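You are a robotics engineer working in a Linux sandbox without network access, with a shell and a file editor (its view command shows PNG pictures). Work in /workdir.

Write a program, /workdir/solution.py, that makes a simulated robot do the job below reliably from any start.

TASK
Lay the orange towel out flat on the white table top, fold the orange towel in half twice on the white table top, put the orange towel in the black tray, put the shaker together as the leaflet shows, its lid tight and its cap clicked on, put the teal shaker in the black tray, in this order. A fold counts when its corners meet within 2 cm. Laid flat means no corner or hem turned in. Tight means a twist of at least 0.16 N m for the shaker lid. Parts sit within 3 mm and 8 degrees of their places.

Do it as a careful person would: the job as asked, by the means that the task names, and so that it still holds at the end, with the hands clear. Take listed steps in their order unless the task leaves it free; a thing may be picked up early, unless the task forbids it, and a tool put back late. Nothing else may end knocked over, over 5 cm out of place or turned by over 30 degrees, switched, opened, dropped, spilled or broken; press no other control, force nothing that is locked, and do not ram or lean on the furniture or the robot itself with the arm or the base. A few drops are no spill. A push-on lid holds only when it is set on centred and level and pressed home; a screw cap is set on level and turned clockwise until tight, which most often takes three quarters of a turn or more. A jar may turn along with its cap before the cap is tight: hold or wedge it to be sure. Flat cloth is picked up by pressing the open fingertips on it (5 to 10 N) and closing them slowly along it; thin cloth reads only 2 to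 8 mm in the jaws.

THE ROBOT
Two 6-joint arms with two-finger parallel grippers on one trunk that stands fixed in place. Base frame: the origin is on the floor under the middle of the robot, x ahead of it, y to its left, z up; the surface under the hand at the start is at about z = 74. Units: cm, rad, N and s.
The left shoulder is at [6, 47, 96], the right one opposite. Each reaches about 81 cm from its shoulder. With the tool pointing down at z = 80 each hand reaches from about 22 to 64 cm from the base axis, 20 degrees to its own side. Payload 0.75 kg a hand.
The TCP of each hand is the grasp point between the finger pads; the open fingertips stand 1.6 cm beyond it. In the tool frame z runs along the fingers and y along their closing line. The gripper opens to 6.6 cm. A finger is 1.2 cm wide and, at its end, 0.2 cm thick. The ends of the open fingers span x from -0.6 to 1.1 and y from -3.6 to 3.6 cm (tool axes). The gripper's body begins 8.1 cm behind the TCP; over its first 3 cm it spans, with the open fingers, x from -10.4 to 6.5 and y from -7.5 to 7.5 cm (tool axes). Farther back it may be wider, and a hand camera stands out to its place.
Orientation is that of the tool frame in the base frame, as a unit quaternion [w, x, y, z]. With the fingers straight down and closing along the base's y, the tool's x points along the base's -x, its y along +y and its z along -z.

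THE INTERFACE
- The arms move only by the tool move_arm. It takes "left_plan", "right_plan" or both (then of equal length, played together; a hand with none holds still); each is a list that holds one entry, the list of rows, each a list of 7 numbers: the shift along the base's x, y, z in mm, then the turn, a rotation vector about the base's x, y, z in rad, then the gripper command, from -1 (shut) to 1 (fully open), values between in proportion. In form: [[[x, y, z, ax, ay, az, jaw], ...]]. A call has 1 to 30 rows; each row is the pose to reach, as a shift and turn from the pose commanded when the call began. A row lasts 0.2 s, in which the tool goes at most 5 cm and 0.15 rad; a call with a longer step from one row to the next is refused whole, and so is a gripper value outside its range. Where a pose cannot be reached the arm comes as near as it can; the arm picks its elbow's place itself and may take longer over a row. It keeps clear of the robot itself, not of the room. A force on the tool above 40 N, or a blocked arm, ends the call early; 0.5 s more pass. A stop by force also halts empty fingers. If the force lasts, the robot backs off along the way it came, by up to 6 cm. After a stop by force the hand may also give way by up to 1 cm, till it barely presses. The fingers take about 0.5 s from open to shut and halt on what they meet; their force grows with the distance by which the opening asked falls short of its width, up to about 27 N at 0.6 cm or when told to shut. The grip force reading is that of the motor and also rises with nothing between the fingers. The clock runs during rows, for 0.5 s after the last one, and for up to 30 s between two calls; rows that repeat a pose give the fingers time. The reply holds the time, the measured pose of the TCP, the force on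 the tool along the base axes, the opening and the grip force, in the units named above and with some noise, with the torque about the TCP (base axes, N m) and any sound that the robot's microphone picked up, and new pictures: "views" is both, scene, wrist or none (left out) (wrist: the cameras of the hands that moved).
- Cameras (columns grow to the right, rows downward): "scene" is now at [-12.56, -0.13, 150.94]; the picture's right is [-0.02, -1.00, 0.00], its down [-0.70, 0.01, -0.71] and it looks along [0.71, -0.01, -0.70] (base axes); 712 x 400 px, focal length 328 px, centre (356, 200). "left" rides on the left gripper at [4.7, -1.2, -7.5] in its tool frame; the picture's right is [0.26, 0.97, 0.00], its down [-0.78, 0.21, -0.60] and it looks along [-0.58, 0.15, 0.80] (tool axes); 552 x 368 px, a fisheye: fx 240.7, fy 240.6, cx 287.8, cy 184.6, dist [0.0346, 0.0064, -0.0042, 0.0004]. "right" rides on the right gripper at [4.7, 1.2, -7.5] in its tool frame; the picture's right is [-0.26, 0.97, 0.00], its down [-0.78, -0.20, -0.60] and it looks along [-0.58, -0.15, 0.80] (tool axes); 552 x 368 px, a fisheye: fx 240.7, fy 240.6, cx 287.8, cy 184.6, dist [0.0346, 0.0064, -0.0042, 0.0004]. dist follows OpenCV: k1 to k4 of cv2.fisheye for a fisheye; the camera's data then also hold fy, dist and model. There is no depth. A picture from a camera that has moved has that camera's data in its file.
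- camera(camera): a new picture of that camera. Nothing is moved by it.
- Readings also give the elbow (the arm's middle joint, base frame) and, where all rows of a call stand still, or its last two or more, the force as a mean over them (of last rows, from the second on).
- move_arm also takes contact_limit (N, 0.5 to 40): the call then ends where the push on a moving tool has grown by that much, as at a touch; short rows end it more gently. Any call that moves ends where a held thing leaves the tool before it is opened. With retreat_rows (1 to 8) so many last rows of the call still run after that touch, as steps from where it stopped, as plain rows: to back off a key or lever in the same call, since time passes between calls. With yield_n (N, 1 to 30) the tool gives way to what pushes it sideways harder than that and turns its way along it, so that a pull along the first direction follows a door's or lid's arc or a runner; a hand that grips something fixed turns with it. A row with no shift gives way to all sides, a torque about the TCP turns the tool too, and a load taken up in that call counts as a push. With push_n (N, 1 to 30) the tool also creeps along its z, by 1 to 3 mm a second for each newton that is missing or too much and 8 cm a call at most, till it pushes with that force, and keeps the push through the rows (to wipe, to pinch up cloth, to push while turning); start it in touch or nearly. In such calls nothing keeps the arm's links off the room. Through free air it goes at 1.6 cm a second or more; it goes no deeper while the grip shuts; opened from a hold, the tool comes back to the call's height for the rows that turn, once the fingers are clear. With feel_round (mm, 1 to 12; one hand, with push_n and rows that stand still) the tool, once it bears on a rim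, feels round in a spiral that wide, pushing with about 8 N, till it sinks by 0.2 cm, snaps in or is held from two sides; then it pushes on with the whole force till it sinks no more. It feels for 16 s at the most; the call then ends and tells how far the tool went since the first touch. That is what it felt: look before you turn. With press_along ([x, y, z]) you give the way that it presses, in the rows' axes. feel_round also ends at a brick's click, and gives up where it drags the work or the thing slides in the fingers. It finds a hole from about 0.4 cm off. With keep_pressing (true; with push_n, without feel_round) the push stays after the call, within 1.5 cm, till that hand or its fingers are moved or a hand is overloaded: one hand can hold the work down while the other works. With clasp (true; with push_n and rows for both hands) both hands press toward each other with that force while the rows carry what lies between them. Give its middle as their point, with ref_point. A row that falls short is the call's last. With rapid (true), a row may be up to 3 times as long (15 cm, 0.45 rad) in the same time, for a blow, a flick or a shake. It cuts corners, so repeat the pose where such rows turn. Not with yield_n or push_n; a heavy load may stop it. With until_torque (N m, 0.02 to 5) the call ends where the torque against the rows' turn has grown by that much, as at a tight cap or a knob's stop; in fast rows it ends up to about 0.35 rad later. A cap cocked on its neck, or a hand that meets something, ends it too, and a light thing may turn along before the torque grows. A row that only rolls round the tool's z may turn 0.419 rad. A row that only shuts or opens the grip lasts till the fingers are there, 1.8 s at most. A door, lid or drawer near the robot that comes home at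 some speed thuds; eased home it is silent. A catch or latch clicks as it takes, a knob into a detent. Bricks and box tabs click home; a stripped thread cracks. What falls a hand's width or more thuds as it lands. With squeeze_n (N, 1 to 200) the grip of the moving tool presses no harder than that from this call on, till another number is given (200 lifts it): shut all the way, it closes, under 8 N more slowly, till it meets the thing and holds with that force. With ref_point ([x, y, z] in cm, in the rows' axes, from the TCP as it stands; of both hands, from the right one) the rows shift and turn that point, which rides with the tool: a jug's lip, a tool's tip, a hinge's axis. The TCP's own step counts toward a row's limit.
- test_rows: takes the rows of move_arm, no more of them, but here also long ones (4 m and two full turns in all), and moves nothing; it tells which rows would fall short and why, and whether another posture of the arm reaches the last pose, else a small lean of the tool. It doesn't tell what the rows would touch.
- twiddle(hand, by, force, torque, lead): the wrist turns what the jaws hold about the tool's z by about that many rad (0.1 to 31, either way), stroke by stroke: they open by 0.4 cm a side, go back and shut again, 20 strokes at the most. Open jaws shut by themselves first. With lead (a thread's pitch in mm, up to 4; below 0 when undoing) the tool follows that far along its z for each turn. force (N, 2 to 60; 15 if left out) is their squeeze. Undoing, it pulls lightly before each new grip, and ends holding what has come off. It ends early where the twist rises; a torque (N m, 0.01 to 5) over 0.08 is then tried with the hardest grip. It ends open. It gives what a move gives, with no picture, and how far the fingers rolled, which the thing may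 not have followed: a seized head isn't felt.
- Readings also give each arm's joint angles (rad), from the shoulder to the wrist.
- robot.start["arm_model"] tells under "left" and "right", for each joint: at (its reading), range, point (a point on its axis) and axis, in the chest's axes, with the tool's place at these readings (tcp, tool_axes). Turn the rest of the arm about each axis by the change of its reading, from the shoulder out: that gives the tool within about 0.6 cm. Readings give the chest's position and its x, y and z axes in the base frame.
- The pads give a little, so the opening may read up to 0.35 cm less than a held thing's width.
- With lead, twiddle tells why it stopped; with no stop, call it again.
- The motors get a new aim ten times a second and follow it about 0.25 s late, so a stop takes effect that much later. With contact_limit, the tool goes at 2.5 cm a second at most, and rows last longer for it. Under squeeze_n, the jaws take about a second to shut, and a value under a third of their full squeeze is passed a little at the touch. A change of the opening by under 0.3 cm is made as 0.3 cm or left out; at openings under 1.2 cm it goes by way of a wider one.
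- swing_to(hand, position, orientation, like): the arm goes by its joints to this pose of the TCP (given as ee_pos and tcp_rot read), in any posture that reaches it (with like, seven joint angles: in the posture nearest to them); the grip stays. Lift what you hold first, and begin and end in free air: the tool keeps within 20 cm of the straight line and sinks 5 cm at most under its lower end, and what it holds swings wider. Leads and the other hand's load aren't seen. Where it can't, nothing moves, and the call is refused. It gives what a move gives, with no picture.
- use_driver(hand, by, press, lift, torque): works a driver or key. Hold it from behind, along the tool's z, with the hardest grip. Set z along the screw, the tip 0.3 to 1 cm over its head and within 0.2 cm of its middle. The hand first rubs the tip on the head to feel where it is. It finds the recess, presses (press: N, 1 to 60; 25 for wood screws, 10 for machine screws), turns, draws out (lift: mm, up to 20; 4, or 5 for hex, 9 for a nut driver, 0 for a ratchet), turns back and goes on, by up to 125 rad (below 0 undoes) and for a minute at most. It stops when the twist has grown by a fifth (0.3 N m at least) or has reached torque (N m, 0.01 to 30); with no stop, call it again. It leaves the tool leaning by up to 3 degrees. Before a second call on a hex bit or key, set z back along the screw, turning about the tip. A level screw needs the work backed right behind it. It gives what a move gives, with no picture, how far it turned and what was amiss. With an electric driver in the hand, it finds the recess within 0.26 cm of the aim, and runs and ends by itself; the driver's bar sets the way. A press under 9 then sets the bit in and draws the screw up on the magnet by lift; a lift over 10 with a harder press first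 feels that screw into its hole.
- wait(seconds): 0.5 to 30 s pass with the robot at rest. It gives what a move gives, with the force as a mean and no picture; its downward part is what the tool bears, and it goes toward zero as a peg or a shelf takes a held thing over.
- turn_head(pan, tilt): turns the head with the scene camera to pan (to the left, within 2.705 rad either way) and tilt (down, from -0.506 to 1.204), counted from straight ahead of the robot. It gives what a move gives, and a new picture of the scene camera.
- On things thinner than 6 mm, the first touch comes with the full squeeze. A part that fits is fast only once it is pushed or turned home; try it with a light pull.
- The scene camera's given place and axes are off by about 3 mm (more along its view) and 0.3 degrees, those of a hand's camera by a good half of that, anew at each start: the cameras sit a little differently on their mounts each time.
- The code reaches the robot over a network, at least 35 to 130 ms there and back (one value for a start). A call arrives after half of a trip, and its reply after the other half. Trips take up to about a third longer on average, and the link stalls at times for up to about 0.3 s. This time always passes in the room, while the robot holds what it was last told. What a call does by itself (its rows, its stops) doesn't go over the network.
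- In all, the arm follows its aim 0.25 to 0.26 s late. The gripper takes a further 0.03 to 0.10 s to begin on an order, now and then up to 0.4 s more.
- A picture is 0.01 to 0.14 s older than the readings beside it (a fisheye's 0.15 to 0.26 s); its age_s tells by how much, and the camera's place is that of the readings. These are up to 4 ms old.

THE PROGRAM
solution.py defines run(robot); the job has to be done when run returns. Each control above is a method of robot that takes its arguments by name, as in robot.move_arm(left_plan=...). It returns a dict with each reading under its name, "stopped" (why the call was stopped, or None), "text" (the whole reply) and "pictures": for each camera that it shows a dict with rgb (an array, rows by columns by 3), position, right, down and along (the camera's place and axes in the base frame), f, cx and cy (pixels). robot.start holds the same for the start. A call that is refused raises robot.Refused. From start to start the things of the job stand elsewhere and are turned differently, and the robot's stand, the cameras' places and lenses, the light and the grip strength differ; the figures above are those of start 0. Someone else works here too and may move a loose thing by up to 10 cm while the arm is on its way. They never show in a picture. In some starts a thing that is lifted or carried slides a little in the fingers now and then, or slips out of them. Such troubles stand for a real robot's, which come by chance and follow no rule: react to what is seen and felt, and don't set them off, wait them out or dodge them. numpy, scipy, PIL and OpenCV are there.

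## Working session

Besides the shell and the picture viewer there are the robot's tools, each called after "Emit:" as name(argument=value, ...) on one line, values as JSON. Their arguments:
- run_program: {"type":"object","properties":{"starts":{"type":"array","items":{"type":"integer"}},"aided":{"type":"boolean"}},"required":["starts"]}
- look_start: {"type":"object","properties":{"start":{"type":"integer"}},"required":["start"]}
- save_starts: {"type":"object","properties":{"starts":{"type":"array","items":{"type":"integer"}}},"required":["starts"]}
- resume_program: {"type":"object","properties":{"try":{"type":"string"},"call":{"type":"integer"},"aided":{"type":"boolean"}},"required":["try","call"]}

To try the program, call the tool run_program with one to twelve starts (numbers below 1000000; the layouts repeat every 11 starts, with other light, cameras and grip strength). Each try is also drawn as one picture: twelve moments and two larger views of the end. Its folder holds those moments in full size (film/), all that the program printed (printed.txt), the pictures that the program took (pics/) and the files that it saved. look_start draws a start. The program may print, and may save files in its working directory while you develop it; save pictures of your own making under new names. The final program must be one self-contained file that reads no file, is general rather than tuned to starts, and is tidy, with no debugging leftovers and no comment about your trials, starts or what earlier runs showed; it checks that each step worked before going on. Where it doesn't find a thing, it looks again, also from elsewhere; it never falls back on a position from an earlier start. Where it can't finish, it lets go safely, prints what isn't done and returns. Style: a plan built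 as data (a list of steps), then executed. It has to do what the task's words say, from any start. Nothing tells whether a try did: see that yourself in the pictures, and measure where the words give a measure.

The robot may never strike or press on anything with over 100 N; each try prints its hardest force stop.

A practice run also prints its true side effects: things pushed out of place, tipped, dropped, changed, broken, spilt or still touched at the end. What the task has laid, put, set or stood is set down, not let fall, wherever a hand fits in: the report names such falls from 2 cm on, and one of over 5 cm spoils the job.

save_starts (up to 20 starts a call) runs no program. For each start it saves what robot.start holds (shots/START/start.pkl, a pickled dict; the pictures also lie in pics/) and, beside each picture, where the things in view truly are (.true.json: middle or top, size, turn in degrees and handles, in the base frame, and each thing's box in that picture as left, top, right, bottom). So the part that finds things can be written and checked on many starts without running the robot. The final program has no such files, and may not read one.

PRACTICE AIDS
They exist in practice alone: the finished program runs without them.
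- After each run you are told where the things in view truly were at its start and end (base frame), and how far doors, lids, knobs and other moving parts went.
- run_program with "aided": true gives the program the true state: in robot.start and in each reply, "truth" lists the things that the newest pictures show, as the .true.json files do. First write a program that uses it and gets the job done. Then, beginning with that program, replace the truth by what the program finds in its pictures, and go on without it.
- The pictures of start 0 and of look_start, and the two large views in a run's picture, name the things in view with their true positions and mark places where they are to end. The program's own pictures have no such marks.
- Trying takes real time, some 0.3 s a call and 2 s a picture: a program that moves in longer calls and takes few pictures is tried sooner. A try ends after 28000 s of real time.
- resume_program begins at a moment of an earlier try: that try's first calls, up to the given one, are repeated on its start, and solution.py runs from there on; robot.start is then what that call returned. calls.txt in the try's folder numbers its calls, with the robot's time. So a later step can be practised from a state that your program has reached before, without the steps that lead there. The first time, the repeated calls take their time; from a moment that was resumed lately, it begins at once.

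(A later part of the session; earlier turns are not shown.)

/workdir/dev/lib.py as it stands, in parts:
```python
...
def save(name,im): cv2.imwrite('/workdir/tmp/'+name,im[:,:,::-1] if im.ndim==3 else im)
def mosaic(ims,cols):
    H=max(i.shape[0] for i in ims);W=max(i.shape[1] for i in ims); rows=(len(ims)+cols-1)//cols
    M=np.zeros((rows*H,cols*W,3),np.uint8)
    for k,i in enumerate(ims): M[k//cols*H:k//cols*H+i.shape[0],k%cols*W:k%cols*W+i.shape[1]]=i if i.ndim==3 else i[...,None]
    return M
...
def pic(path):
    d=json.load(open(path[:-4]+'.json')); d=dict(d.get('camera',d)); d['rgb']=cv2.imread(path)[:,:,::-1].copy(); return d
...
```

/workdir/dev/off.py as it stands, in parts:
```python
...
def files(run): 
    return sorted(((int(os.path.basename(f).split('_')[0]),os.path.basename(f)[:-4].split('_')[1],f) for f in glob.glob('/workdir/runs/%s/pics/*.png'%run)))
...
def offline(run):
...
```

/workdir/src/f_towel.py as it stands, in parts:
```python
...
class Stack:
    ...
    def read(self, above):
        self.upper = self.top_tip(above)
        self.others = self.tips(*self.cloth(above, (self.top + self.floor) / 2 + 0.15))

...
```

```bash
cd /workdir && cat tmp/k8.py; nproc; cat > tmp/k17.py <<'EOF'
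exec(open('/workdir/dev/off.py').read())
import sys
offline('061_start'+sys.argv[1])
EOF
time (for s in 70 71 72 73 74 75 76 77 78 79 80 81; do echo $s; done | xargs -P 4 -n1 python3 tmp/k17.py); python3 tmp/k10.py 061 70 71 72 73 74 76 77 78 79 80 81
```

```text
exec(open('/workdir/dev/off.py').read())
import sys
run=sys.argv[1]; lo,hi=int(sys.argv[2]),int(sys.argv[3])
job=offline(run); F=job.F; b=job.bench
print(b.zone(), b.tray)
ims=[]; last=None
for k,c,f in F:
    if c=='scene' and lo<=k<=hi:
        v=job.view(k); lab=labelled(v)
        o=Outline(b,v); 
        if (lab[130:260,260:420]==BLACK).mean()>0.03: continue
        if last is not None and k-last<=2: continue
        last=k
        box=o.box(); r=o.rectangle()
        print(k,'area %.0f'%o.area,'sides',sides(box) if box is not None else None,[None if x is None else round(x.flaw,2) for x in o.four_corners()], sides(r) if r is not None else None, '' if box is None else (round(b.off_zone(box).max(),1),round(b.inset_at(box).min(),1)))
        g=Grid((22,68),(-32,34),0.25); im=v.sample(v.rgb,v.project(g.points+0.45*UP))[::-1,::-1].copy(); cv2.putText(im,'%d'%k,(2,14),0,.5,(255,0,0),1); ims.append(im)
save('k2.png',mosaic(ims,7))
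2
70 322 strip sides [14.34 44.6  14.27 43.66] gap 1.10 others(ahead,inward) [[-0.1, 0.1], [0.6, -0.7], [0.7, -0.7]]
70 325 strip sides [14.34 44.6  14.27 43.66] gap 0.10 others(ahead,inward) [[-0.1, 0.0]]
70 331 strip sides [14.36 44.58 14.26 43.66] gap 0.00 others(ahead,inward) []
70 352 table sides [14.6  21.9  14.42 23.5 ] gap 4.12 others(ahead,inward) [[-1.5, -3.4], [-0.8, -4.0], [-0.7, -4.0]]
70 360 table sides [14.58 21.9  14.43 23.5 ] gap 4.08 others(ahead,inward) [[-1.5, -3.3], [-0.8, -4.0]]
70 656 strip sides [14.22 44.33 14.4  44.67] gap 0.76 others(ahead,inward) [[-0.2, 0.6], [0.2, -0.1]]
70 659 strip sides [14.22 44.33 14.4  44.67] gap 1.10 others(ahead,inward) [[-0.5, -1.0]]
70 675 strip sides [14.3  43.99 14.47 44.77] gap 1.17 others(ahead,inward) [[-0.2, -1.1]]
70 696 table sides [14.24 21.68 14.58 22.58] gap 1.75 others(ahead,inward) [[-0.0, -1.7]]
70 712 table sides [14.12 21.94 14.75 21.75] gap 0.25 others(ahead,inward) [[-0.2, -0.2]]
70 742 tray sides [17.1  24.14 15.82 24.92] gap 2.65 others(ahead,inward) [[-0.1, 0.1], [0.3, -1.7], [1.8, -1.7]]
70 758 tray sides [16.7  24.2  15.83 24.09] gap 1.85 others(ahead,inward) [[-0.4, -0.0], [0.2, -0.6], [1.4, -0.6]]
70 766 tray sides [16.7  24.2  15.77 24.08] gap 1.84 others(ahead,inward) [[-0.3, -0.0], [0.2, -0.6], [1.5, -0.6]]
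70 1005 strip sides [14.1  44.64 14.33 44.11] gap 0.45 others(ahead,inward) [[-0.5, 0.0]]
70 1008 strip sides [14.1  44.64 14.33 44.11] gap 1.40 others(ahead,inward) [[-0.4, 0.7], [-0.3, -0.6]]
70 1014 strip sides [14.11 44.64 14.32 44.09] gap 1.37 others(ahead,inward) [[-0.4, 0.7], [-0.2, -0.6]]
70 1036 table sides [14.68 21.56 14.42 22.65] gap 1.80 others(ahead,inward) [[-0.5, -0.6], [0.1, -1.8]]
70 1052 table sides [14.65 21.79 14.77 21.91] gap 1.38 others(ahead,inward) [[-0.3, 0.8], [-0.0, 0.1], [0.2, -0.5]]
70 1082 tray sides [16.1  24.08 15.94 25.28] gap 2.04 others(ahead,inward) [[-0.1, 0.1], [0.4, -1.1], [0.6, -1.7], [0.9, -1.7]]
70 1098 tray sides [15.53 24.23 15.83 24.3 ] gap 0.85 others(ahead,inward) [[-0.2, 0.2], [0.1, -0.5], [0.3, -0.5]]
71 307 strip sides [13.72 44.7  14.41 44.26] gap 1.30 others(ahead,inward) [[-0.3, 1.2], [-0.2, 0.1]]
71 310 strip sides [13.72 44.7  14.41 44.26] gap 1.10 others(ahead,inward) [[-0.1, 0.0], [0.4, -0.9]]
71 316 strip sides [13.73 44.71 14.41 44.25] gap 1.11 others(ahead,inward) [[-0.2, 0.0], [0.5, -0.8]]
71 337 table sides [14.66 21.08 15.34 22.81] gap 1.96 others(ahead,inward) [[-0.5, -1.0], [-0.2, -1.9]]
71 354 table sides [14.95 21.27 15.66 21.9 ] gap 1.01 others(ahead,inward) [[-0.5, -0.1], [-0.0, -0.9]]
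71 384 tray sides [16.01 24.27 16.51 24.95] gap 1.47 others(ahead,inward) [[-0.5, -1.0], [-0.2, -1.5], [0.0, -1.5]]
72 368 strip sides [13.84 43.92 14.26 44.55] gap 0.11 others(ahead,inward) [[0.1, -0.0]]
72 371 strip sides [13.84 43.92 14.26 44.55] gap 1.46 others(ahead,inward) [[-0.2, 0.1], [0.6, -1.0], [0.7, -1.0]]
72 377 strip sides [13.86 43.92 14.25 44.54] gap 1.34 others(ahead,inward) [[-0.1, -0.1], [0.8, -1.0]]
72 391 strip sides [14.17 43.83 14.13 43.33] gap 0.21 others(ahead,inward) [[-0.2, 0.1]]
72 394 strip sides [14.17 43.83 14.13 43.33] gap 0.10 others(ahead,inward) [[-0.1, 0.0]]
72 400 strip sides [14.14 43.87 14.15 43.32] gap 0.14 others(ahead,inward) [[-0.1, -0.1]]
72 422 table sides [14.56 21.61 14.32 22.35] gap 2.25 others(ahead,inward) [[0.0, -2.2]]
72 438 table sides [14.59 21.36 14.26 22.21] gap 2.40 others(ahead,inward) [[0.2, -2.4]]
72 454 table sides [15.06 21.33 13.98 21.59] gap 0.90 others(ahead,inward) [[-0.1, -0.9]]
72 484 tray sides [18.   24.35 16.69 25.7 ] gap 3.14 others(ahead,inward) [[-0.1, 0.0], [0.1, -1.8], [2.5, -1.8]]
72 500 tray sides [17.72 24.57 16.47 24.44] gap 2.06 others(ahead,inward) [[-0.8, -0.5], [-0.7, -0.6], [1.3, -0.6]]
72 508 tray sides [17.68 24.7  16.52 24.19] gap 2.06 others(ahead,inward) [[-0.8, -0.4], [1.3, -0.5]]
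72 696 strip sides [13.89 43.77 14.24 43.95] gap 5.58 others(ahead,inward) [[-0.0, 0.1], [1.7, -0.6], [5.3, -1.3]]
72 704 strip sides [13.89 43.77 14.27 43.94] gap 3.55 others(ahead,inward) [[-2.9, -2.0], [-2.8, -2.1]]
72 849 strip sides [14.31 44.14 14.32 44.15] gap 0.92 others(ahead,inward) [[-0.6, 0.7], [0.0, 0.1]]
72 852 strip sides [14.31 44.14 14.32 44.15] gap 1.05 others(ahead,inward) [[-0.2, 0.1], [0.4, -0.8]]
72 858 strip sides [14.33 44.1  14.32 44.21] gap 1.15 others(ahead,inward) [[-0.2, 0.1], [0.4, -0.8]]
72 880 table sides [13.96 21.17 14.95 22.7 ] gap 1.50 others(ahead,inward) [[-0.4, -1.4]]
72 910 tray sides [17.01 23.89 16.36 25.39] gap 1.90 others(ahead,inward) [[-0.2, -1.4], [1.3, -1.4]]
72 926 tray sides [16.6  24.16 16.43 24.81] gap 1.20 others(ahead,inward) [[-0.2, -0.8], [0.9, -0.8]]
73 315 strip sides [14.08 44.29 14.28 44.22] gap 0.11 others(ahead,inward) [[-0.1, 0.0]]
73 318 strip sides [14.08 44.29 14.28 44.22] gap 4.39 others(ahead,inward) [[-1.7, -4.0]]
73 362 strip sides [13.95 42.88 15.05 42.92] gap 0.20 others(ahead,inward) [[-0.2, 0.0]]
73 489 strip sides [13.89 44.14 14.2  44.69] gap 0.96 others(ahead,inward) [[-0.4, 0.6], [0.2, -0.1]]
73 492 strip sides [13.89 44.14 14.2  44.69] gap 1.35 others(ahead,inward) [[-0.3, 0.3], [0.1, -0.9]]
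73 498 strip sides [13.88 44.15 14.19 44.68] gap 1.35 others(ahead,inward) [[-0.4, 0.2], [0.3, -0.9]]
73 520 table sides [14.05 21.71 15.1  22.33] gap 1.03 others(ahead,inward) [[0.2, -1.0]]
73 550 tray sides [16.06 22.92 15.55 24.4 ] gap 1.44 others(ahead,inward) [[0.2, -1.3], [0.6, -1.3]]
74 362 strip sides [14.35 44.57 14.24 44.84] gap 1.50 others(ahead,inward) [[-0.9, 1.2], [-0.1, 0.0]]
74 365 strip sides [14.35 44.57 14.24 44.84] gap 1.27 others(ahead,inward) [[-0.0, 0.2], [0.2, -1.0]]
74 371 strip sides [14.34 44.57 14.24 44.84] gap 1.31 others(ahead,inward) [[-0.1, 0.2], [0.2, -1.0]]
74 393 table sides [14.3  21.75 14.96 22.6 ] gap 2.36 others(ahead,inward) [[-0.3, -1.9], [0.1, -2.3], [0.2, -2.3]]
74 409 table sides [14.08 21.48 15.83 21.72] gap 1.56 others(ahead,inward) [[-1.0, 0.8], [0.1, -0.2]]
74 439 tray sides [16.05 23.59 15.76 24.01] gap 1.25 others(ahead,inward) [[-1.0, -0.7], [-0.1, -1.1], [-0.4, -1.1]]
76 309 strip sides [13.94 44.18 14.34 45.09] gap 0.18 others(ahead,inward) [[-0.1, 0.1]]
76 312 strip sides [13.94 44.18 14.34 45.09] gap 1.72 others(ahead,inward) [[-0.2, 0.0], [0.5, -1.5]]
76 328 strip sides [14.14 43.07 14.55 44.47] gap 1.53 others(ahead,inward) [[-0.2, -0.0], [-0.1, -0.1], [0.6, -1.3]]
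76 350 table sides [14.12 21.68 14.78 22.72] gap 1.34 others(ahead,inward) [[-0.9, -0.9]]
76 380 tray sides [16.8  23.61 15.55 24.11] gap 1.67 others(ahead,inward) [[-0.5, -1.2], [1.1, -1.3]]
76 396 tray sides [16.58 23.69 15.64 23.52] gap 1.44 others(ahead,inward) [[-0.5, -1.0], [-0.5, -1.0], [0.9, -1.0]]
77 281 strip sides [14.07 44.78 14.53 44.65] gap 0.11 others(ahead,inward) [[-0.1, 0.1], [0.0, 0.0]]
77 284 strip sides [14.07 44.78 14.53 44.65] gap 0.71 others(ahead,inward) [[-0.3, 0.2], [0.2, -0.3]]
77 300 strip sides [14.37 43.8  14.5  44.57] gap 0.81 others(ahead,inward) [[-0.2, 0.1], [0.3, -0.4]]
77 322 table sides [14.29 21.35 14.65 23.08] gap 1.90 others(ahead,inward) [[-0.1, -1.9]]
77 339 table sides [13.98 21.45 15.04 22.25] gap 1.86 others(ahead,inward) [[0.1, -1.8]]
77 355 table sides [14.16 22.   14.9  23.88] gap 2.12 others(ahead,inward) [[-0.2, 0.0], [0.5, -2.0]]
77 363 table sides [14.2  22.   14.86 23.88] gap 2.06 others(ahead,inward) [[-0.2, -0.0], [0.5, -1.9]]
77 500 strip sides [14.93 45.11 14.3  43.53] gap 0.22 others(ahead,inward) [[-0.2, 0.1]]
77 503 strip sides [14.93 45.11 14.3  43.53] gap 0.85 others(ahead,inward) [[-0.2, 0.1], [0.4, -0.5]]
77 509 strip sides [14.96 45.11 14.28 43.52] gap 0.51 others(ahead,inward) [[0.2, -0.4]]
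77 531 table sides [14.75 21.73 14.83 22.04] gap 1.20 others(ahead,inward) [[-0.3, -1.1]]
77 561 tray sides [16.36 23.49 16.2  25.17] gap 2.24 others(ahead,inward) [[0.0, 0.1], [0.4, -2.1], [0.4, -2.1]]
77 577 tray sides [15.78 23.26 16.39 24.21] gap 0.41 others(ahead,inward) [[0.1, -0.2], [-0.4, -0.2]]
78 321 strip sides [14.14 44.55 14.42 43.12] gap 0.15 others(ahead,inward) [[-0.1, 0.0], [-0.1, -0.1]]
78 324 strip sides [14.14 44.55 14.42 43.12] gap 1.10 others(ahead,inward) [[-0.3, 0.2], [0.7, -0.3]]
78 330 strip sides [14.14 44.56 14.43 43.1 ] gap 0.38 others(ahead,inward) [[0.3, -0.1]]
78 352 table sides [15.48 21.15 14.33 21.75] gap 2.90 others(ahead,inward) [[-2.1, -1.9], [-1.4, -2.4]]
78 368 table sides [15.02 21.32 14.79 21.59] gap 1.03 others(ahead,inward) [[-0.8, -0.1], [-0.1, -0.7], [-0.0, -0.8]]
78 398 tray sides [16.42 23.35 16.55 24.91] gap 2.51 others(ahead,inward) [[-0.1, 0.3], [-0.0, -1.5], [0.0, -1.6], [0.6, -2.1], [0.6, -2.1]]
78 414 tray sides [15.98 23.5  16.91 23.24] gap 0.82 others(ahead,inward) [[-0.5, 0.1], [0.0, -0.4], [0.1, -0.5]]
79 320 strip sides [13.93 44.29 14.21 43.6 ] gap 0.07 others(ahead,inward) [[-0.1, 0.1]]
79 323 strip sides [13.93 44.29 14.21 43.6 ] gap 0.85 others(ahead,inward) [[-0.1, 0.1], [0.2, -0.6]]
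79 329 strip sides [13.92 44.29 14.22 43.58] gap 0.74 others(ahead,inward) [[-0.2, 0.0], [0.2, -0.6]]
79 351 table sides [14.56 21.2  14.88 22.11] gap 1.70 others(ahead,inward) [[-1.5, -0.8], [-0.1, -1.6]]
79 367 table sides [14.52 21.26 15.06 21.29] gap 1.54 others(ahead,inward) [[-0.8, 0.2], [0.5, -0.5]]
79 397 tray sides [16.07 24.51 16.42 25.21] gap 2.09 others(ahead,inward) [[-0.2, -1.1], [0.7, -1.9], [0.7, -1.9], [0.3, -1.9]]
79 413 tray sides [15.49 24.44 16.68 24.18] gap 1.24 others(ahead,inward) [[-0.9, 0.3], [0.0, -0.5], [-0.1, -0.5]]
80 577 strip sides [14.06 44.73 14.51 44.89] gap 0.11 others(ahead,inward) [[-0.1, 0.0]]
80 580 strip sides [14.06 44.73 14.51 44.89] gap 1.19 others(ahead,inward) [[-0.1, 0.4], [0.2, -0.7]]
80 586 strip sides [14.08 44.7  14.51 44.93] gap 1.14 others(ahead,inward) [[-0.2, 0.3], [0.2, -0.7]]
80 608 table sides [14.15 21.79 15.77 22.55] gap 2.44 others(ahead,inward) [[-1.4, -2.0]]
80 624 table sides [14.17 21.37 15.8  22.17] gap 1.49 others(ahead,inward) [[-1.0, -1.0], [-1.0, -1.1]]
80 654 tray sides [15.97 24.32 15.68 24.56] gap 1.74 others(ahead,inward) [[-0.6, -1.7], [-0.5, -1.6]]
80 670 tray sides [16.19 23.96 15.96 23.41] gap 1.37 others(ahead,inward) [[-0.3, -1.2], [-0.3, -1.3], [-0.1, -1.3]]
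81 329 strip sides [13.8  44.16 14.95 44.92] gap 1.44 others(ahead,inward) [[-0.5, 1.3], [0.0, 0.1]]
81 332 strip sides [13.8  44.16 14.95 44.92] gap 1.69 others(ahead,inward) [[-0.1, -0.1], [0.8, -1.3], [0.9, -1.4]]
81 348 strip sides [14.17 43.36 14.83 45.03] gap 1.81 others(ahead,inward) [[-0.1, -0.0], [1.1, -1.4]]
81 370 table sides [14.74 21.78 14.88 23.14] gap 1.12 others(ahead,inward) [[-0.4, -1.0]]
81 400 tray sides [17.48 24.11 15.57 24.57] gap 2.22 others(ahead,inward) [[0.0, -1.4], [1.7, -1.4]]
81 415 tray sides [16.65 24.07 15.47 24.01] gap 1.50 others(ahead,inward) [[-0.4, -0.9], [1.1, -0.9]]
real	0m48.403s
user	1m32.483s
sys	0m3.085s
```

```bash
cd /workdir && cat > tmp/k18.py <<'EOF'
exec(open('/workdir/dev/off.py').read())
ims=[]
E={70:1098,71:384,72:926,73:550,74:439,76:396,77:577,78:414,79:413,80:670,81:415}
for s,k in E.items():
    F=files('061_start%d'%s)
    a=pic([f for kk,c,f in F if kk==k][0])['rgb'][40:300,150:410]
    sc=pic([f for kk,c,f in F if c=='scene'][-1])['rgb']
    sc=cv2.resize(sc[140:270,415:545],None,fx=2,fy=2,interpolation=cv2.INTER_CUBIC)
    im=np.hstack([a,sc]).copy(); cv2.putText(im,str(s),(2,14),0,.6,(255,0,0),2); ims.append(im)
save('k3.png',mosaic(ims,3))
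EOF
python3 tmp/k18.py; python3 tmp/k8.py 061_start75 100 2000 | cut -c1-110
```

```text
[ 29.  -25.3  74. ] (array([ 46.58, -41.06,  74.  ]), np.float64(-2.1610801399857564))
171 area 411 sides None [None, None, np.float64(0.51), np.float64(0.51)] [26.24 37.88  0.53 28.06] 
183 area 604 sides None [None, None, None, None] [51.79 14.93 43.96 16.79] 
186 area 699 sides None [None, np.float64(0.6), None, None] [21.89 57.05 16.9  53.55] 
213 area 1041 sides None [None, None, None, None] [21.32 72.   23.2  72.01] 
248 area 1195 sides None [None, np.float64(0.48), np.float64(0.31), np.float64(0.62)] [27.   44.02 28.56 41.33
276 area 1213 sides None [np.float64(0.28), None, np.float64(0.38), np.float64(0.46)] [27.8  42.33 29.27 44.3 
306 area 1224 sides None [np.float64(0.44), None, np.float64(0.34), np.float64(0.31)] [28.29 42.07 29.32 44.41
334 area 1209 sides None [np.float64(0.32), None, np.float64(0.2), np.float64(0.56)] [28.38 41.74 28.98 43.95]
346 area 578 sides None [None, None, None, None] [43.28 17.54 45.26 15.  ] 
349 area 605 sides None [None, np.float64(1.03), None, None] [44.61 51.9   7.27 78.97] 
402 area 359 sides None [None, None, None, None] [18.49 18.98 25.61 17.55] 
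433 area 335 sides None [np.float64(1.0), None, None, None] [24.34 18.73 19.41 21.11] 
444 area 626 sides None [np.float64(1.08), None, None, None] [34.32 18.8  49.63 24.64] 
501 area 224 sides None [None, None, None, None] [28.45 11.26 28.17  5.8 ] 
533 area 323 sides None [None, np.float64(0.79), np.float64(0.89), np.float64(1.18)] [19.21 19.69 18.72 17.17]
544 area 134 sides None [None, None, None, None] [11.29 21.2   7.36 21.56] 
594 area 388 sides None [None, None, None, None] [32.27 20.57 31.15 11.31] 
625 area 291 sides None [None, np.float64(0.53), np.float64(1.09), None] [19.17 15.43 22.   19.44] 
636 area 404 sides None [None, None, None, None] [29.32 20.76 26.96 16.19] 
688 area 945 sides None [None, None, None, None] [20.41 68.   24.05 68.1 ] 
698 area 615 sides None [None, np.float64(1.06), None, None] [24.46 53.18 24.02 44.32] 
721 area 1193 sides None [np.float64(0.43), None, np.float64(0.52), np.float64(0.94)] [29.66 41.94 27.68 42.11
759 area 875 sides None [None, None, None, None] [21.42 72.4  12.96 72.89] 
793 area 982 sides None [np.float64(0.36), None, None, np.float64(1.05)] [23.02 43.43 24.56 43.91] 
831 area 918 sides None [None, None, None, None] [25.23 68.6  14.66 69.41] 
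866 area 895 sides None [np.float64(0.56), None, None, None] [22.46 42.16 22.44 43.41] 
905 area 971 sides None [None, None, None, None] [21.95 68.2  22.28 68.2 ] 
938 area 1176 sides None [np.float64(0.57), None, np.float64(0.38), np.float64(0.46)] [28.48 41.98 28.28 42.58
950 area 560 sides None [None, None, None, None] [37.87 16.19 35.25 18.  ] 
975 area 742 sides None [None, None, None, None] [12.94 67.2  22.11 67.78] 
985 area 640 sides None [None, np.float64(0.9), None, None] [31.12 52.12 27.66 27.5 ] 
992 area 444 sides None [None, np.float64(0.87), None, None] [35.63 23.3  26.23 19.94] 
1003 area 687 sides None [None, None, None, np.float64(1.06)] [32.35 22.98 33.07 25.17] 
1028 area 890 sides None [None, None, None, None] [25.77 67.2  13.85 68.25] 
1061 area 1166 sides None [np.float64(0.58), None, np.float64(0.45), np.float64(0.35)] [29.55 40.02 28.52 41.7
1075 area 618 sides None [None, None, None, np.float64(0.62)] [37.46 20.39 36.71 16.3 ] 
1099 area 934 sides None [None, None, None, None] [16.35 67.   25.62 67.64] 
1109 area 596 sides None [None, None, None, None] [21.92 52.64 25.2  48.84] 
1135 area 1216 sides [26.24 42.6  27.71 42.01] [np.float64(0.41), np.float64(0.72), np.float64(0.42), np.float
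1162 area 1142 sides [20.66 44.15 29.27 41.36] [np.float64(1.07), np.float64(0.37), np.float64(0.43), np.float
1174 area 673 sides None [None, None, None, None] [45.83 16.45 44.11 18.89] 
1177 area 921 sides None [None, None, None, None] [37.16 59.04 16.77 54.93] 
1200 area 935 sides None [None, None, None, None] [22.41 71.   23.3  71.01] 
1210 area 595 sides None [None, None, None, None] [23.99 54.35 21.38 50.94] 
```

View /workdir/tmp/k3.png

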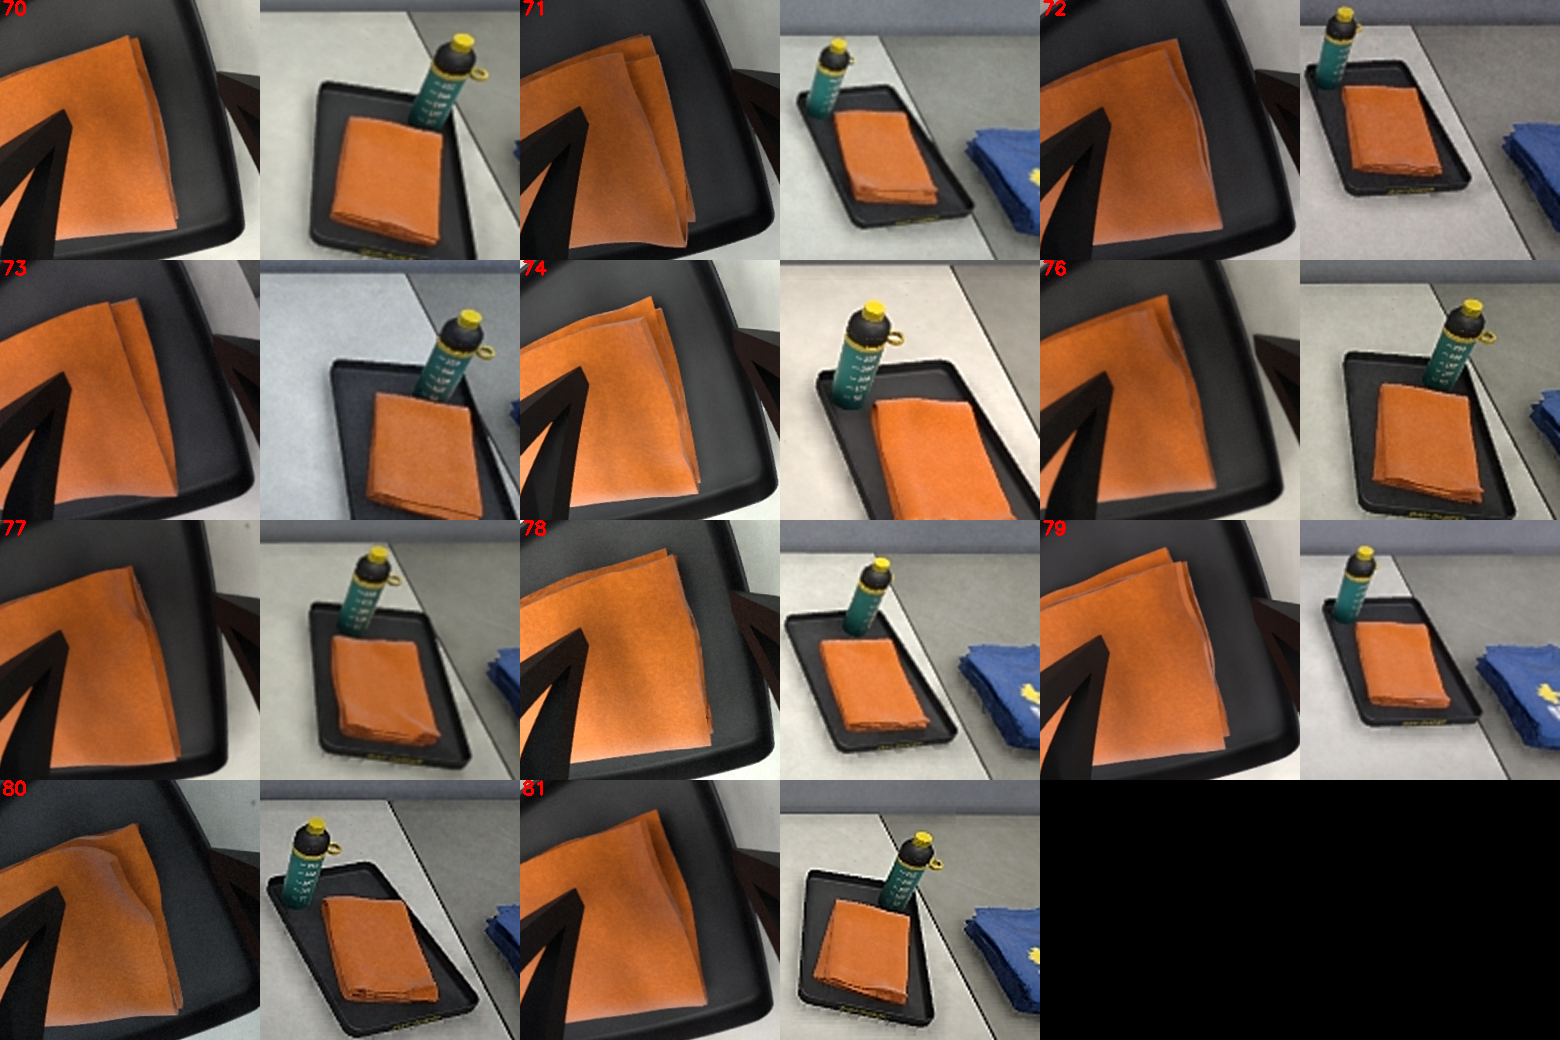

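View /workdir/tmp/k2.png

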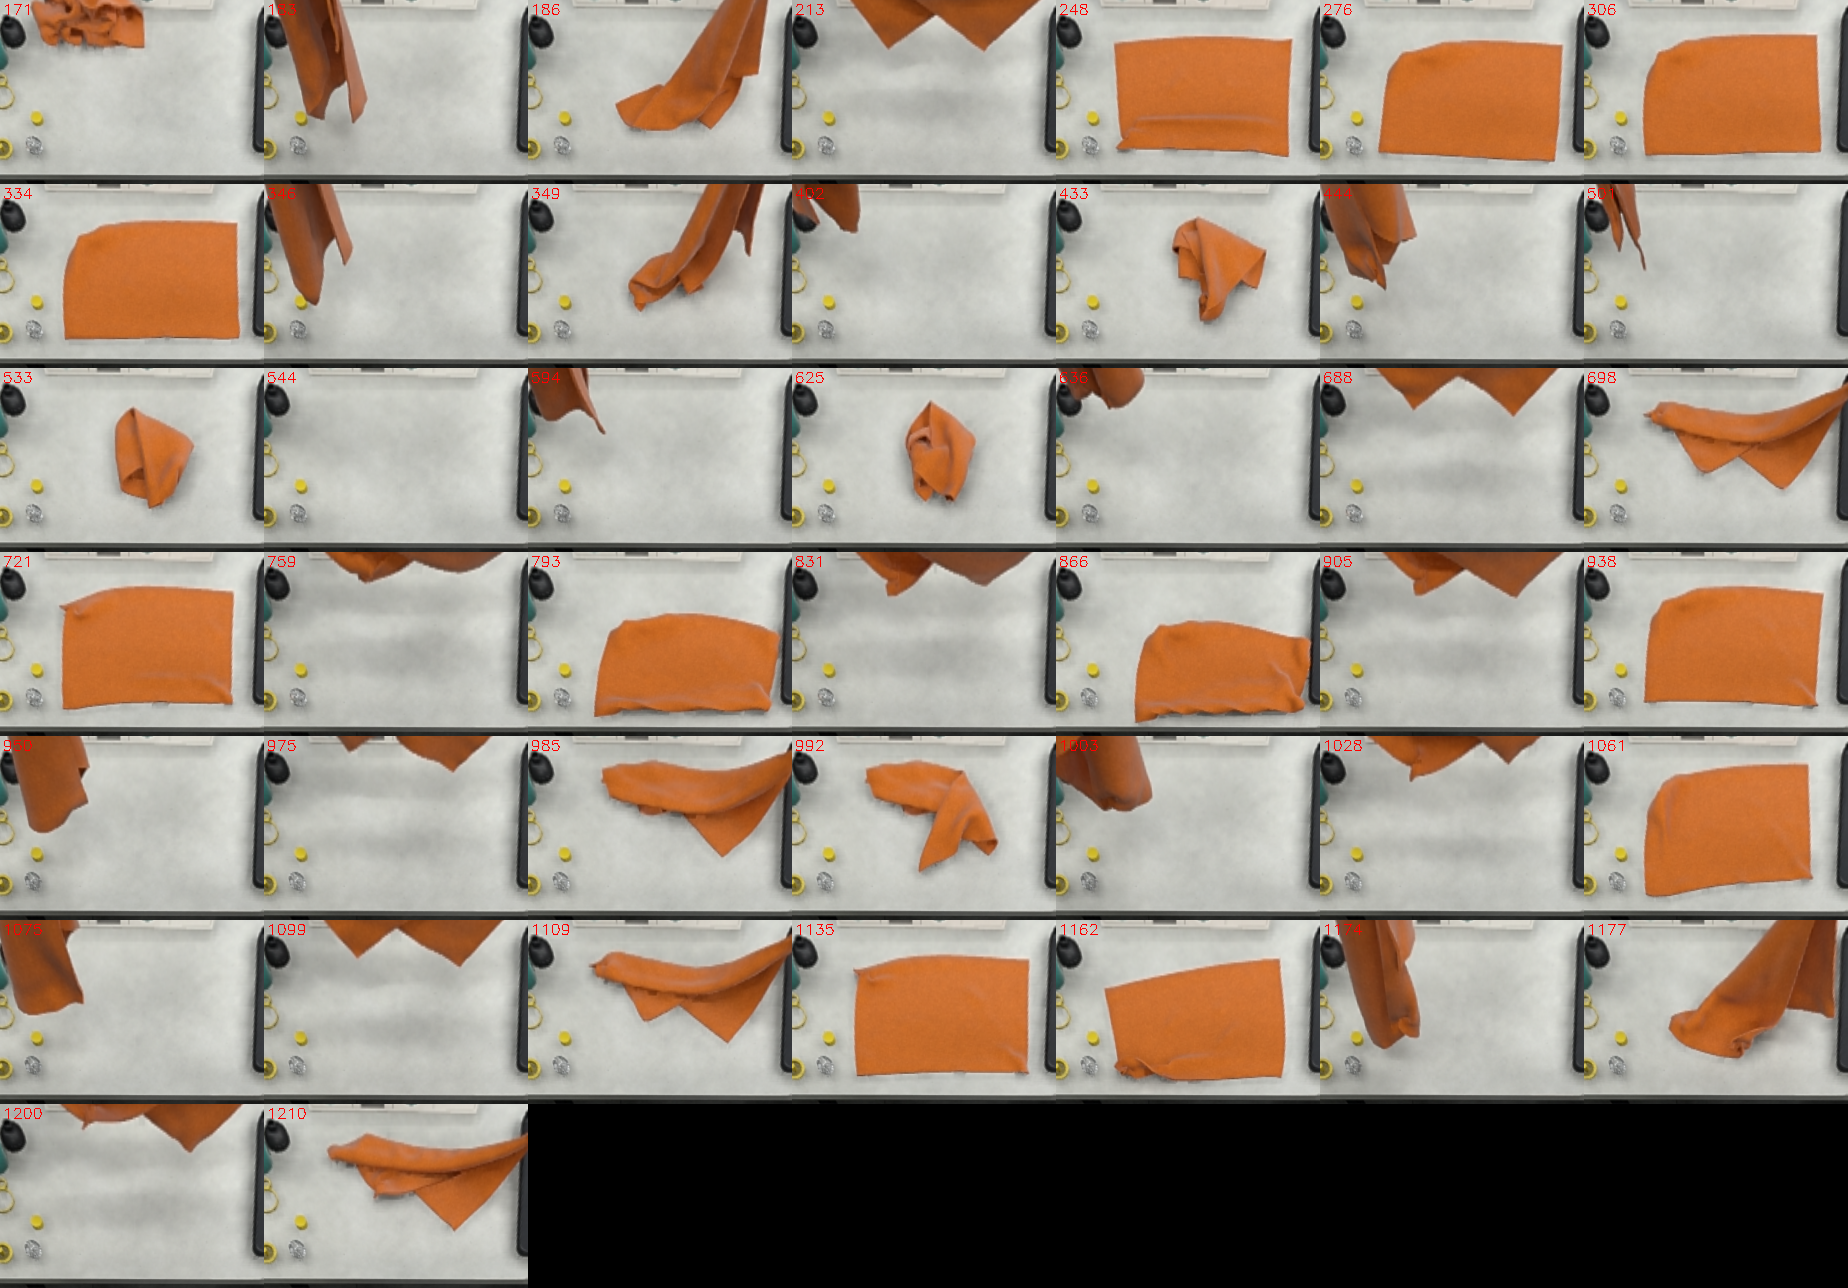

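```bash
cd /workdir && grep -n "def touching" -A22 src/b_rig.py; grep -n "def follow" -A42 src/b_rig.py; grep -n "def aims" -A22 src/b_rig.py; grep -n "holding" src/*.py | head
```

```text
73:    def touching(self, point, yaw=None, lean=0.0, toward=0.0):
74-        """The pose that has the fingertips at this point, leant toward a bearing as far as the reach allows."""
75-        return self.reaching(point, tool(self.outward(point) if yaw is None else yaw, lean, toward))
76-
77-    @property
78-    def tips(self):
79-        return self.p + self.R @ TIPS
80-
81-    @property
82-    def holding(self):
83-        return self.jaw < -0.9 and self.opening > 0.1
84-
85-    def bearing_down(self, force):
86-        """The joint command that makes the tool press straight down from where it is."""
87-        return self.q + self.sag(self.q) - self.SAG * self.kin.forward(self.q)[2][2] / 100 * force / self.WEIGHT
88-
89-    def view(self, picture, q=None):
90-        p, R = self.pose(q)
91-        opening = self.opening if q is None else FULL_OPENING
92-        return View(picture, p + R @ self.camera_p, R @ self.camera_R, (p, R, opening))
93-
94-    def route(self, poses):
95-        """From here through these poses: in straight lines, or by the joints where the arm cannot follow those."""
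207:    def follow(self, routes, speed=12.0, opening=None, hold=1, free=True, **options):
208-        """Move the hands together, each through its list of (position, axes)."""
209-        routes = {arm: arm.route(poses) for arm, poses in routes.items()}
210-        count = max(rows_needed(poses, speed) for poses in routes.values())
211-        for _ in range(4):
212-            commands = {}
213-            for arm, poses in routes.items():
214-                jaw = arm.jaw if opening is None else jaw_for(opening)
215-                path = [(p, R, jaw) for p, R in glide(poses, count)]
216-                path += path[-1:] * hold
217-                commands[arm] = (arm.aims(path), [jaw] * len(path))
218-            if all(self.steps_fit(arm, aims) for arm, (aims, _) in commands.items()):
219-                break
220-            count = int(count * 1.4) + 1
221-        return self.send(commands, free, **options)
222-
223-    @staticmethod
224-    def steps_fit(arm, aims):
225-        poses = [arm.kin.forward(aim) for aim in [arm.aim] + aims]
226-        return all(norm(b[0] - a[0]) < 4.8 and norm(logm(b[1] @ a[1].T)) < 0.145
227-                   for a, b in zip(poses, poses[1:]))
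228-
229-    def move(self, arm, p=None, R=None, **options):
230-        pose = (arm.p if p is None else p, arm.R if R is None else R)
231-        return self.follow({arm: [pose]}, **options)
232-
233-    def settle(self, arm, p, R, within=0.08, **options):
234-        """Move there and correct until the readings agree."""
235-        for _ in range(4):
236-            if not self.move(arm, p, R, **options):
237-                return False
238-            if norm(arm.p - p) < within and norm(logm(arm.R @ R.T)) < 0.012:
239-                break
240-        return True
241-
242-    def creep(self, arm, p, R):
243-        """A short, exact step: each joint keeps the lead that it needed on the step before."""
244-        goal = arm.solve(p, R, arm.q)
245-        if goal is None:
246-            raise Trouble(f"the {arm.side} hand cannot reach {np.round(p)}")
247-        lack, lead = goal - arm.q, arm.aim - arm.q - arm.sag(arm.q)
248-        way = np.sign(lack) * (abs(lack) > 0.0007)
249-        lead = np.where(way == 0, 0.7 * lead, way * np.clip(way * lead, 0.7 * arm.BAND, 1.4 * arm.BAND))
110:    def aims(self, path):
111-        """Joint commands that make the tool follow the path in spite of droop and friction."""
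112-        q, rest = self.q, self.q
113-        slack = np.clip((self.aim - q - self.sag(q)) / self.BAND, -1, 1)
114-        aims = []
115-        for p, R, _ in path:
116-            q = self.solve(p, R, q)
117-            if q is None:
118-                raise Trouble(f"the {self.side} hand cannot reach {np.round(p)}")
119-            moves = abs(q - rest) > 0.0008
120-            slack, rest = np.where(moves, np.sign(q - rest), slack), np.where(moves, q, rest)
121-            aims.append(rest + self.sag(rest) + self.BAND * slack)
122-        return aims
123-
124-    def rows(self, aims, jaws):
125-        p0, R0, _ = self.kin.forward(self.aim)
126-        poses = [self.kin.forward(aim) for aim in aims]
127-        return [[float(v) for v in np.r_[10 * (p - p0), logm(R @ R0.T), jaw]]
128-                for (p, R, _), jaw in zip(poses, jaws)]
129-
130-    def loosen(self):
131-        """In free air the command lies within the dead band of the reading."""
132-        rest = self.q + self.sag(self.q)
src/b_rig.py:82:    def holding(self):
src/d_bench.py:44:        for arm in arms or [arm for arm in self.rig.arms if not arm.holding]:
src/h_shaker.py:96:    return job.rig.right.holding and abs(job.rig.right.opening - 2 * BOTTLE.radius) < 0.4
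```

```bash
cd /workdir && sed -n 40,76p src/b_rig.py; sed -n 94,109p src/b_rig.py; sed -n 165,206p src/b_rig.py; cat > tmp/k19.py <<'EOF'
exec(open('/workdir/dev/off.py').read())
ims=[]
E={76:396,77:577,80:670,81:415,74:409,71:354}
for s,k in E.items():
    F=files('061_start%d'%s)
    a=pic([f for kk,c,f in F if kk==k][0])['rgb'][50:200,230:380]
    a=np.clip((a.astype(float)-[90,30,10])*2.2,0,255).astype(np.uint8)
    im=cv2.resize(a,None,fx=2.6,fy=2.6,interpolation=cv2.INTER_CUBIC); cv2.putText(im,str(s),(2,14),0,.6,(255,255,0),2); ims.append(im)
for s,(x,y) in {80:(497,243),77:(497,252)}.items():
    F=files('061_start%d'%s)
    sc=pic([f for kk,c,f in F if c=='scene'][-1])['rgb'][y-24:y+24,x-30:x+18]
    ims.append(cv2.resize(sc,None,fx=8,fy=8,interpolation=cv2.INTER_CUBIC))
save('k3.png',mosaic(ims,4))
EOF
python3 tmp/k19.py
```

```text
    def solve(self, p, R, q=None):
        if q is None:
            away = p - self.kin.shoulder
            q = np.array([-self.sign * np.arctan2(away[1], away[0]), 0.3, 1.3, 0.0, 1.3, 0.0])
            R0 = self.kin.forward(q)[1]
            q[5] = self.kin.forward(q)[2][3:, 5] @ logm(R @ R0.T)
        return self.kin.inverse(p - self.shift, R, q, self.offsets)

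    def outward(self, p):
        return bearing(p[:2] - self.kin.shoulder[:2])

    def reaches(self, p, R, spare=1.0):
        """Whether the arm gets there with this much to spare, clear of the trunk and without a straight wrist."""
        p = np.asarray(p, float)
        beyond = spare * unit(p - self.kin.shoulder)
        q = self.solve(p + beyond, R)
        if q is None or q[4] < 0.22:
            return False
        read_p, read_R, _ = self.kin.forward(q)
        wrist = read_p - beyond - 8.4 * read_R[:, 2]
        return wrist[0] > 25.2 or wrist[2] > 93.5

    def reaching(self, point, R):
        """The pose that has the fingertips at this point: these axes, or leant otherwise as the reach asks."""
        lean, axis = np.degrees(np.arccos(np.clip(-R[2, 2], -1, 1))), np.cross(UP, R[:, 2])
        upright, outward = turn(axis, lean) @ R, heading(self.outward(point) - 90)
        for leant in itertools.chain((turn(axis, less) @ R for less in np.arange(0, lean, 3)),
                                     (turn(outward, more) @ upright for more in np.r_[0:91:3, -3:-22:-3])):
            if self.reaches(point - leant @ TIPS, leant):
                return point - leant @ TIPS, leant
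        raise Trouble(f"the {self.side} hand cannot reach {np.round(point)}")

    def touching(self, point, yaw=None, lean=0.0, toward=0.0):
        """The pose that has the fingertips at this point, leant toward a bearing as far as the reach allows."""
        return self.reaching(point, tool(self.outward(point) if yaw is None else yaw, lean, toward))

    def route(self, poses):
        """From here through these poses: in straight lines, or by the joints where the arm cannot follow those."""
        route, q = [self.pose()], self.q
        for p, R in poses:
            p, end = np.asarray(p, float), q
            for pose in glide([route[-1], (p, R)], 12):
                end = None if end is None else self.solve(*pose, end)
            if end is None:
                end = next((way for way in (self.solve(p, R), self.solve(p, R, q)) if way is not None), None)
                if end is None:
                    raise Trouble(f"the {self.side} hand cannot reach {np.round(p)}")
                route += [self.pose(q + share * (end - q)) for share in np.arange(1, 10) / 10]
            route.append((p, R))
            q = end
        return route

    def __init__(self, robot):
        self.robot = robot
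        self.left, self.right = Arm("left", robot.start), Arm("right", robot.start)
        self.arms = (self.left, self.right)
        self.scene_shift, self.scene_turn = np.zeros(3), np.eye(3)
        self.reply = robot.start
        self.heard = ""

    def other(self, arm):
        return self.right if arm is self.left else self.left

    def call(self, name, **arguments):
        try:
            self.reply = getattr(self.robot, name)(**arguments)
        except self.robot.Refused as refusal:
            raise Trouble(f"{name} was refused: {refusal}")
        for arm in self.arms:
            arm.read(self.reply)
        self.heard += str(self.reply.get("heard") or "")
        return self.reply

    def send(self, commands, free=True, **options):
        """Play joint commands, {arm: (aims, jaws)}; tell whether all rows ran."""
        count = max(len(aims) for aims, _ in commands.values())
        for first in range(0, count, 30):
            steps = range(first, min(first + 30, count))
            parts = {arm: ([aims[min(k, len(aims) - 1)] for k in steps],
                           [jaws[min(k, len(jaws) - 1)] for k in steps])
                     for arm, (aims, jaws) in commands.items()}
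            plans = {arm.side + "_plan": [arm.rows(*part)] for arm, part in parts.items()}
            reply = self.call("move_arm", **plans, **options)
            stopped = reply["stopped"] or "robot's body" in reply["text"]
            for arm, (aims, jaws) in parts.items():
                arm.aim = arm.q + arm.sag(arm.q) if stopped else aims[-1]
                arm.jaw = jaws[-1]
            if stopped:
                return False
        for arm in commands:
            if free:
                arm.loosen()
        return True
```

View /workdir/tmp/k3.png

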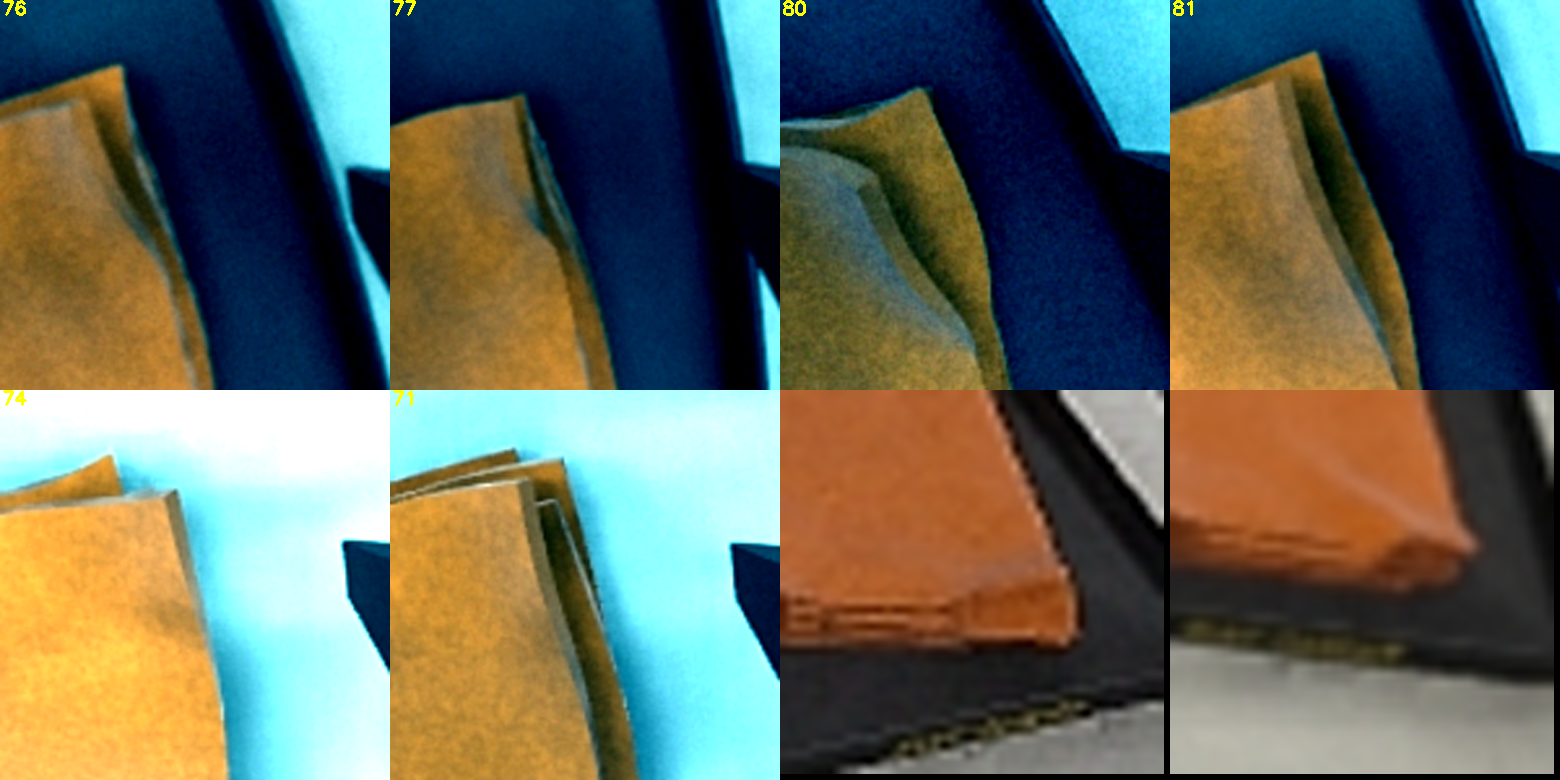

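```bash
cd /workdir && grep -n -i "corner\|tug" runs/058_start47/printed.txt | cut -c1-220 | head -30; echo; grep -n -i "corner\|tug" runs/058_start48/printed.txt | cut -c1-220 | head -20; cat dev/tl.sh; head -50 runs/058_start48/printed.txt | cut -c1-200; ls runs/058_start48
```

```text
grep -E "^(STACK|TUG|DONE|CHECK|PINCH|trouble|Traceback|  File|[A-Za-z]*Error|stretch|\[.*STOPPED)|   box|     K [lr]" runs/$1/log.txt | sed -e 's/ tips .*//' -e 's/, / /g' | cut -c1-${2:-230}
calls.txt
ck_ball.pkl
ck_calibrate.pkl
ck_cap.pkl
ck_fold_crosswise.pkl
ck_fold_lengthwise.pkl
ck_lid.pkl
ck_make_room.pkl
ck_ring.pkl
ck_screw_lid.pkl
ck_spread.pkl
ck_stand_bottle.pkl
ck_stow_shaker.pkl
ck_stow_towel.pkl
ck_strainer.pkl
film
film.png
log.txt
pics
printed.txt
solution.py
trace.txt
v
```

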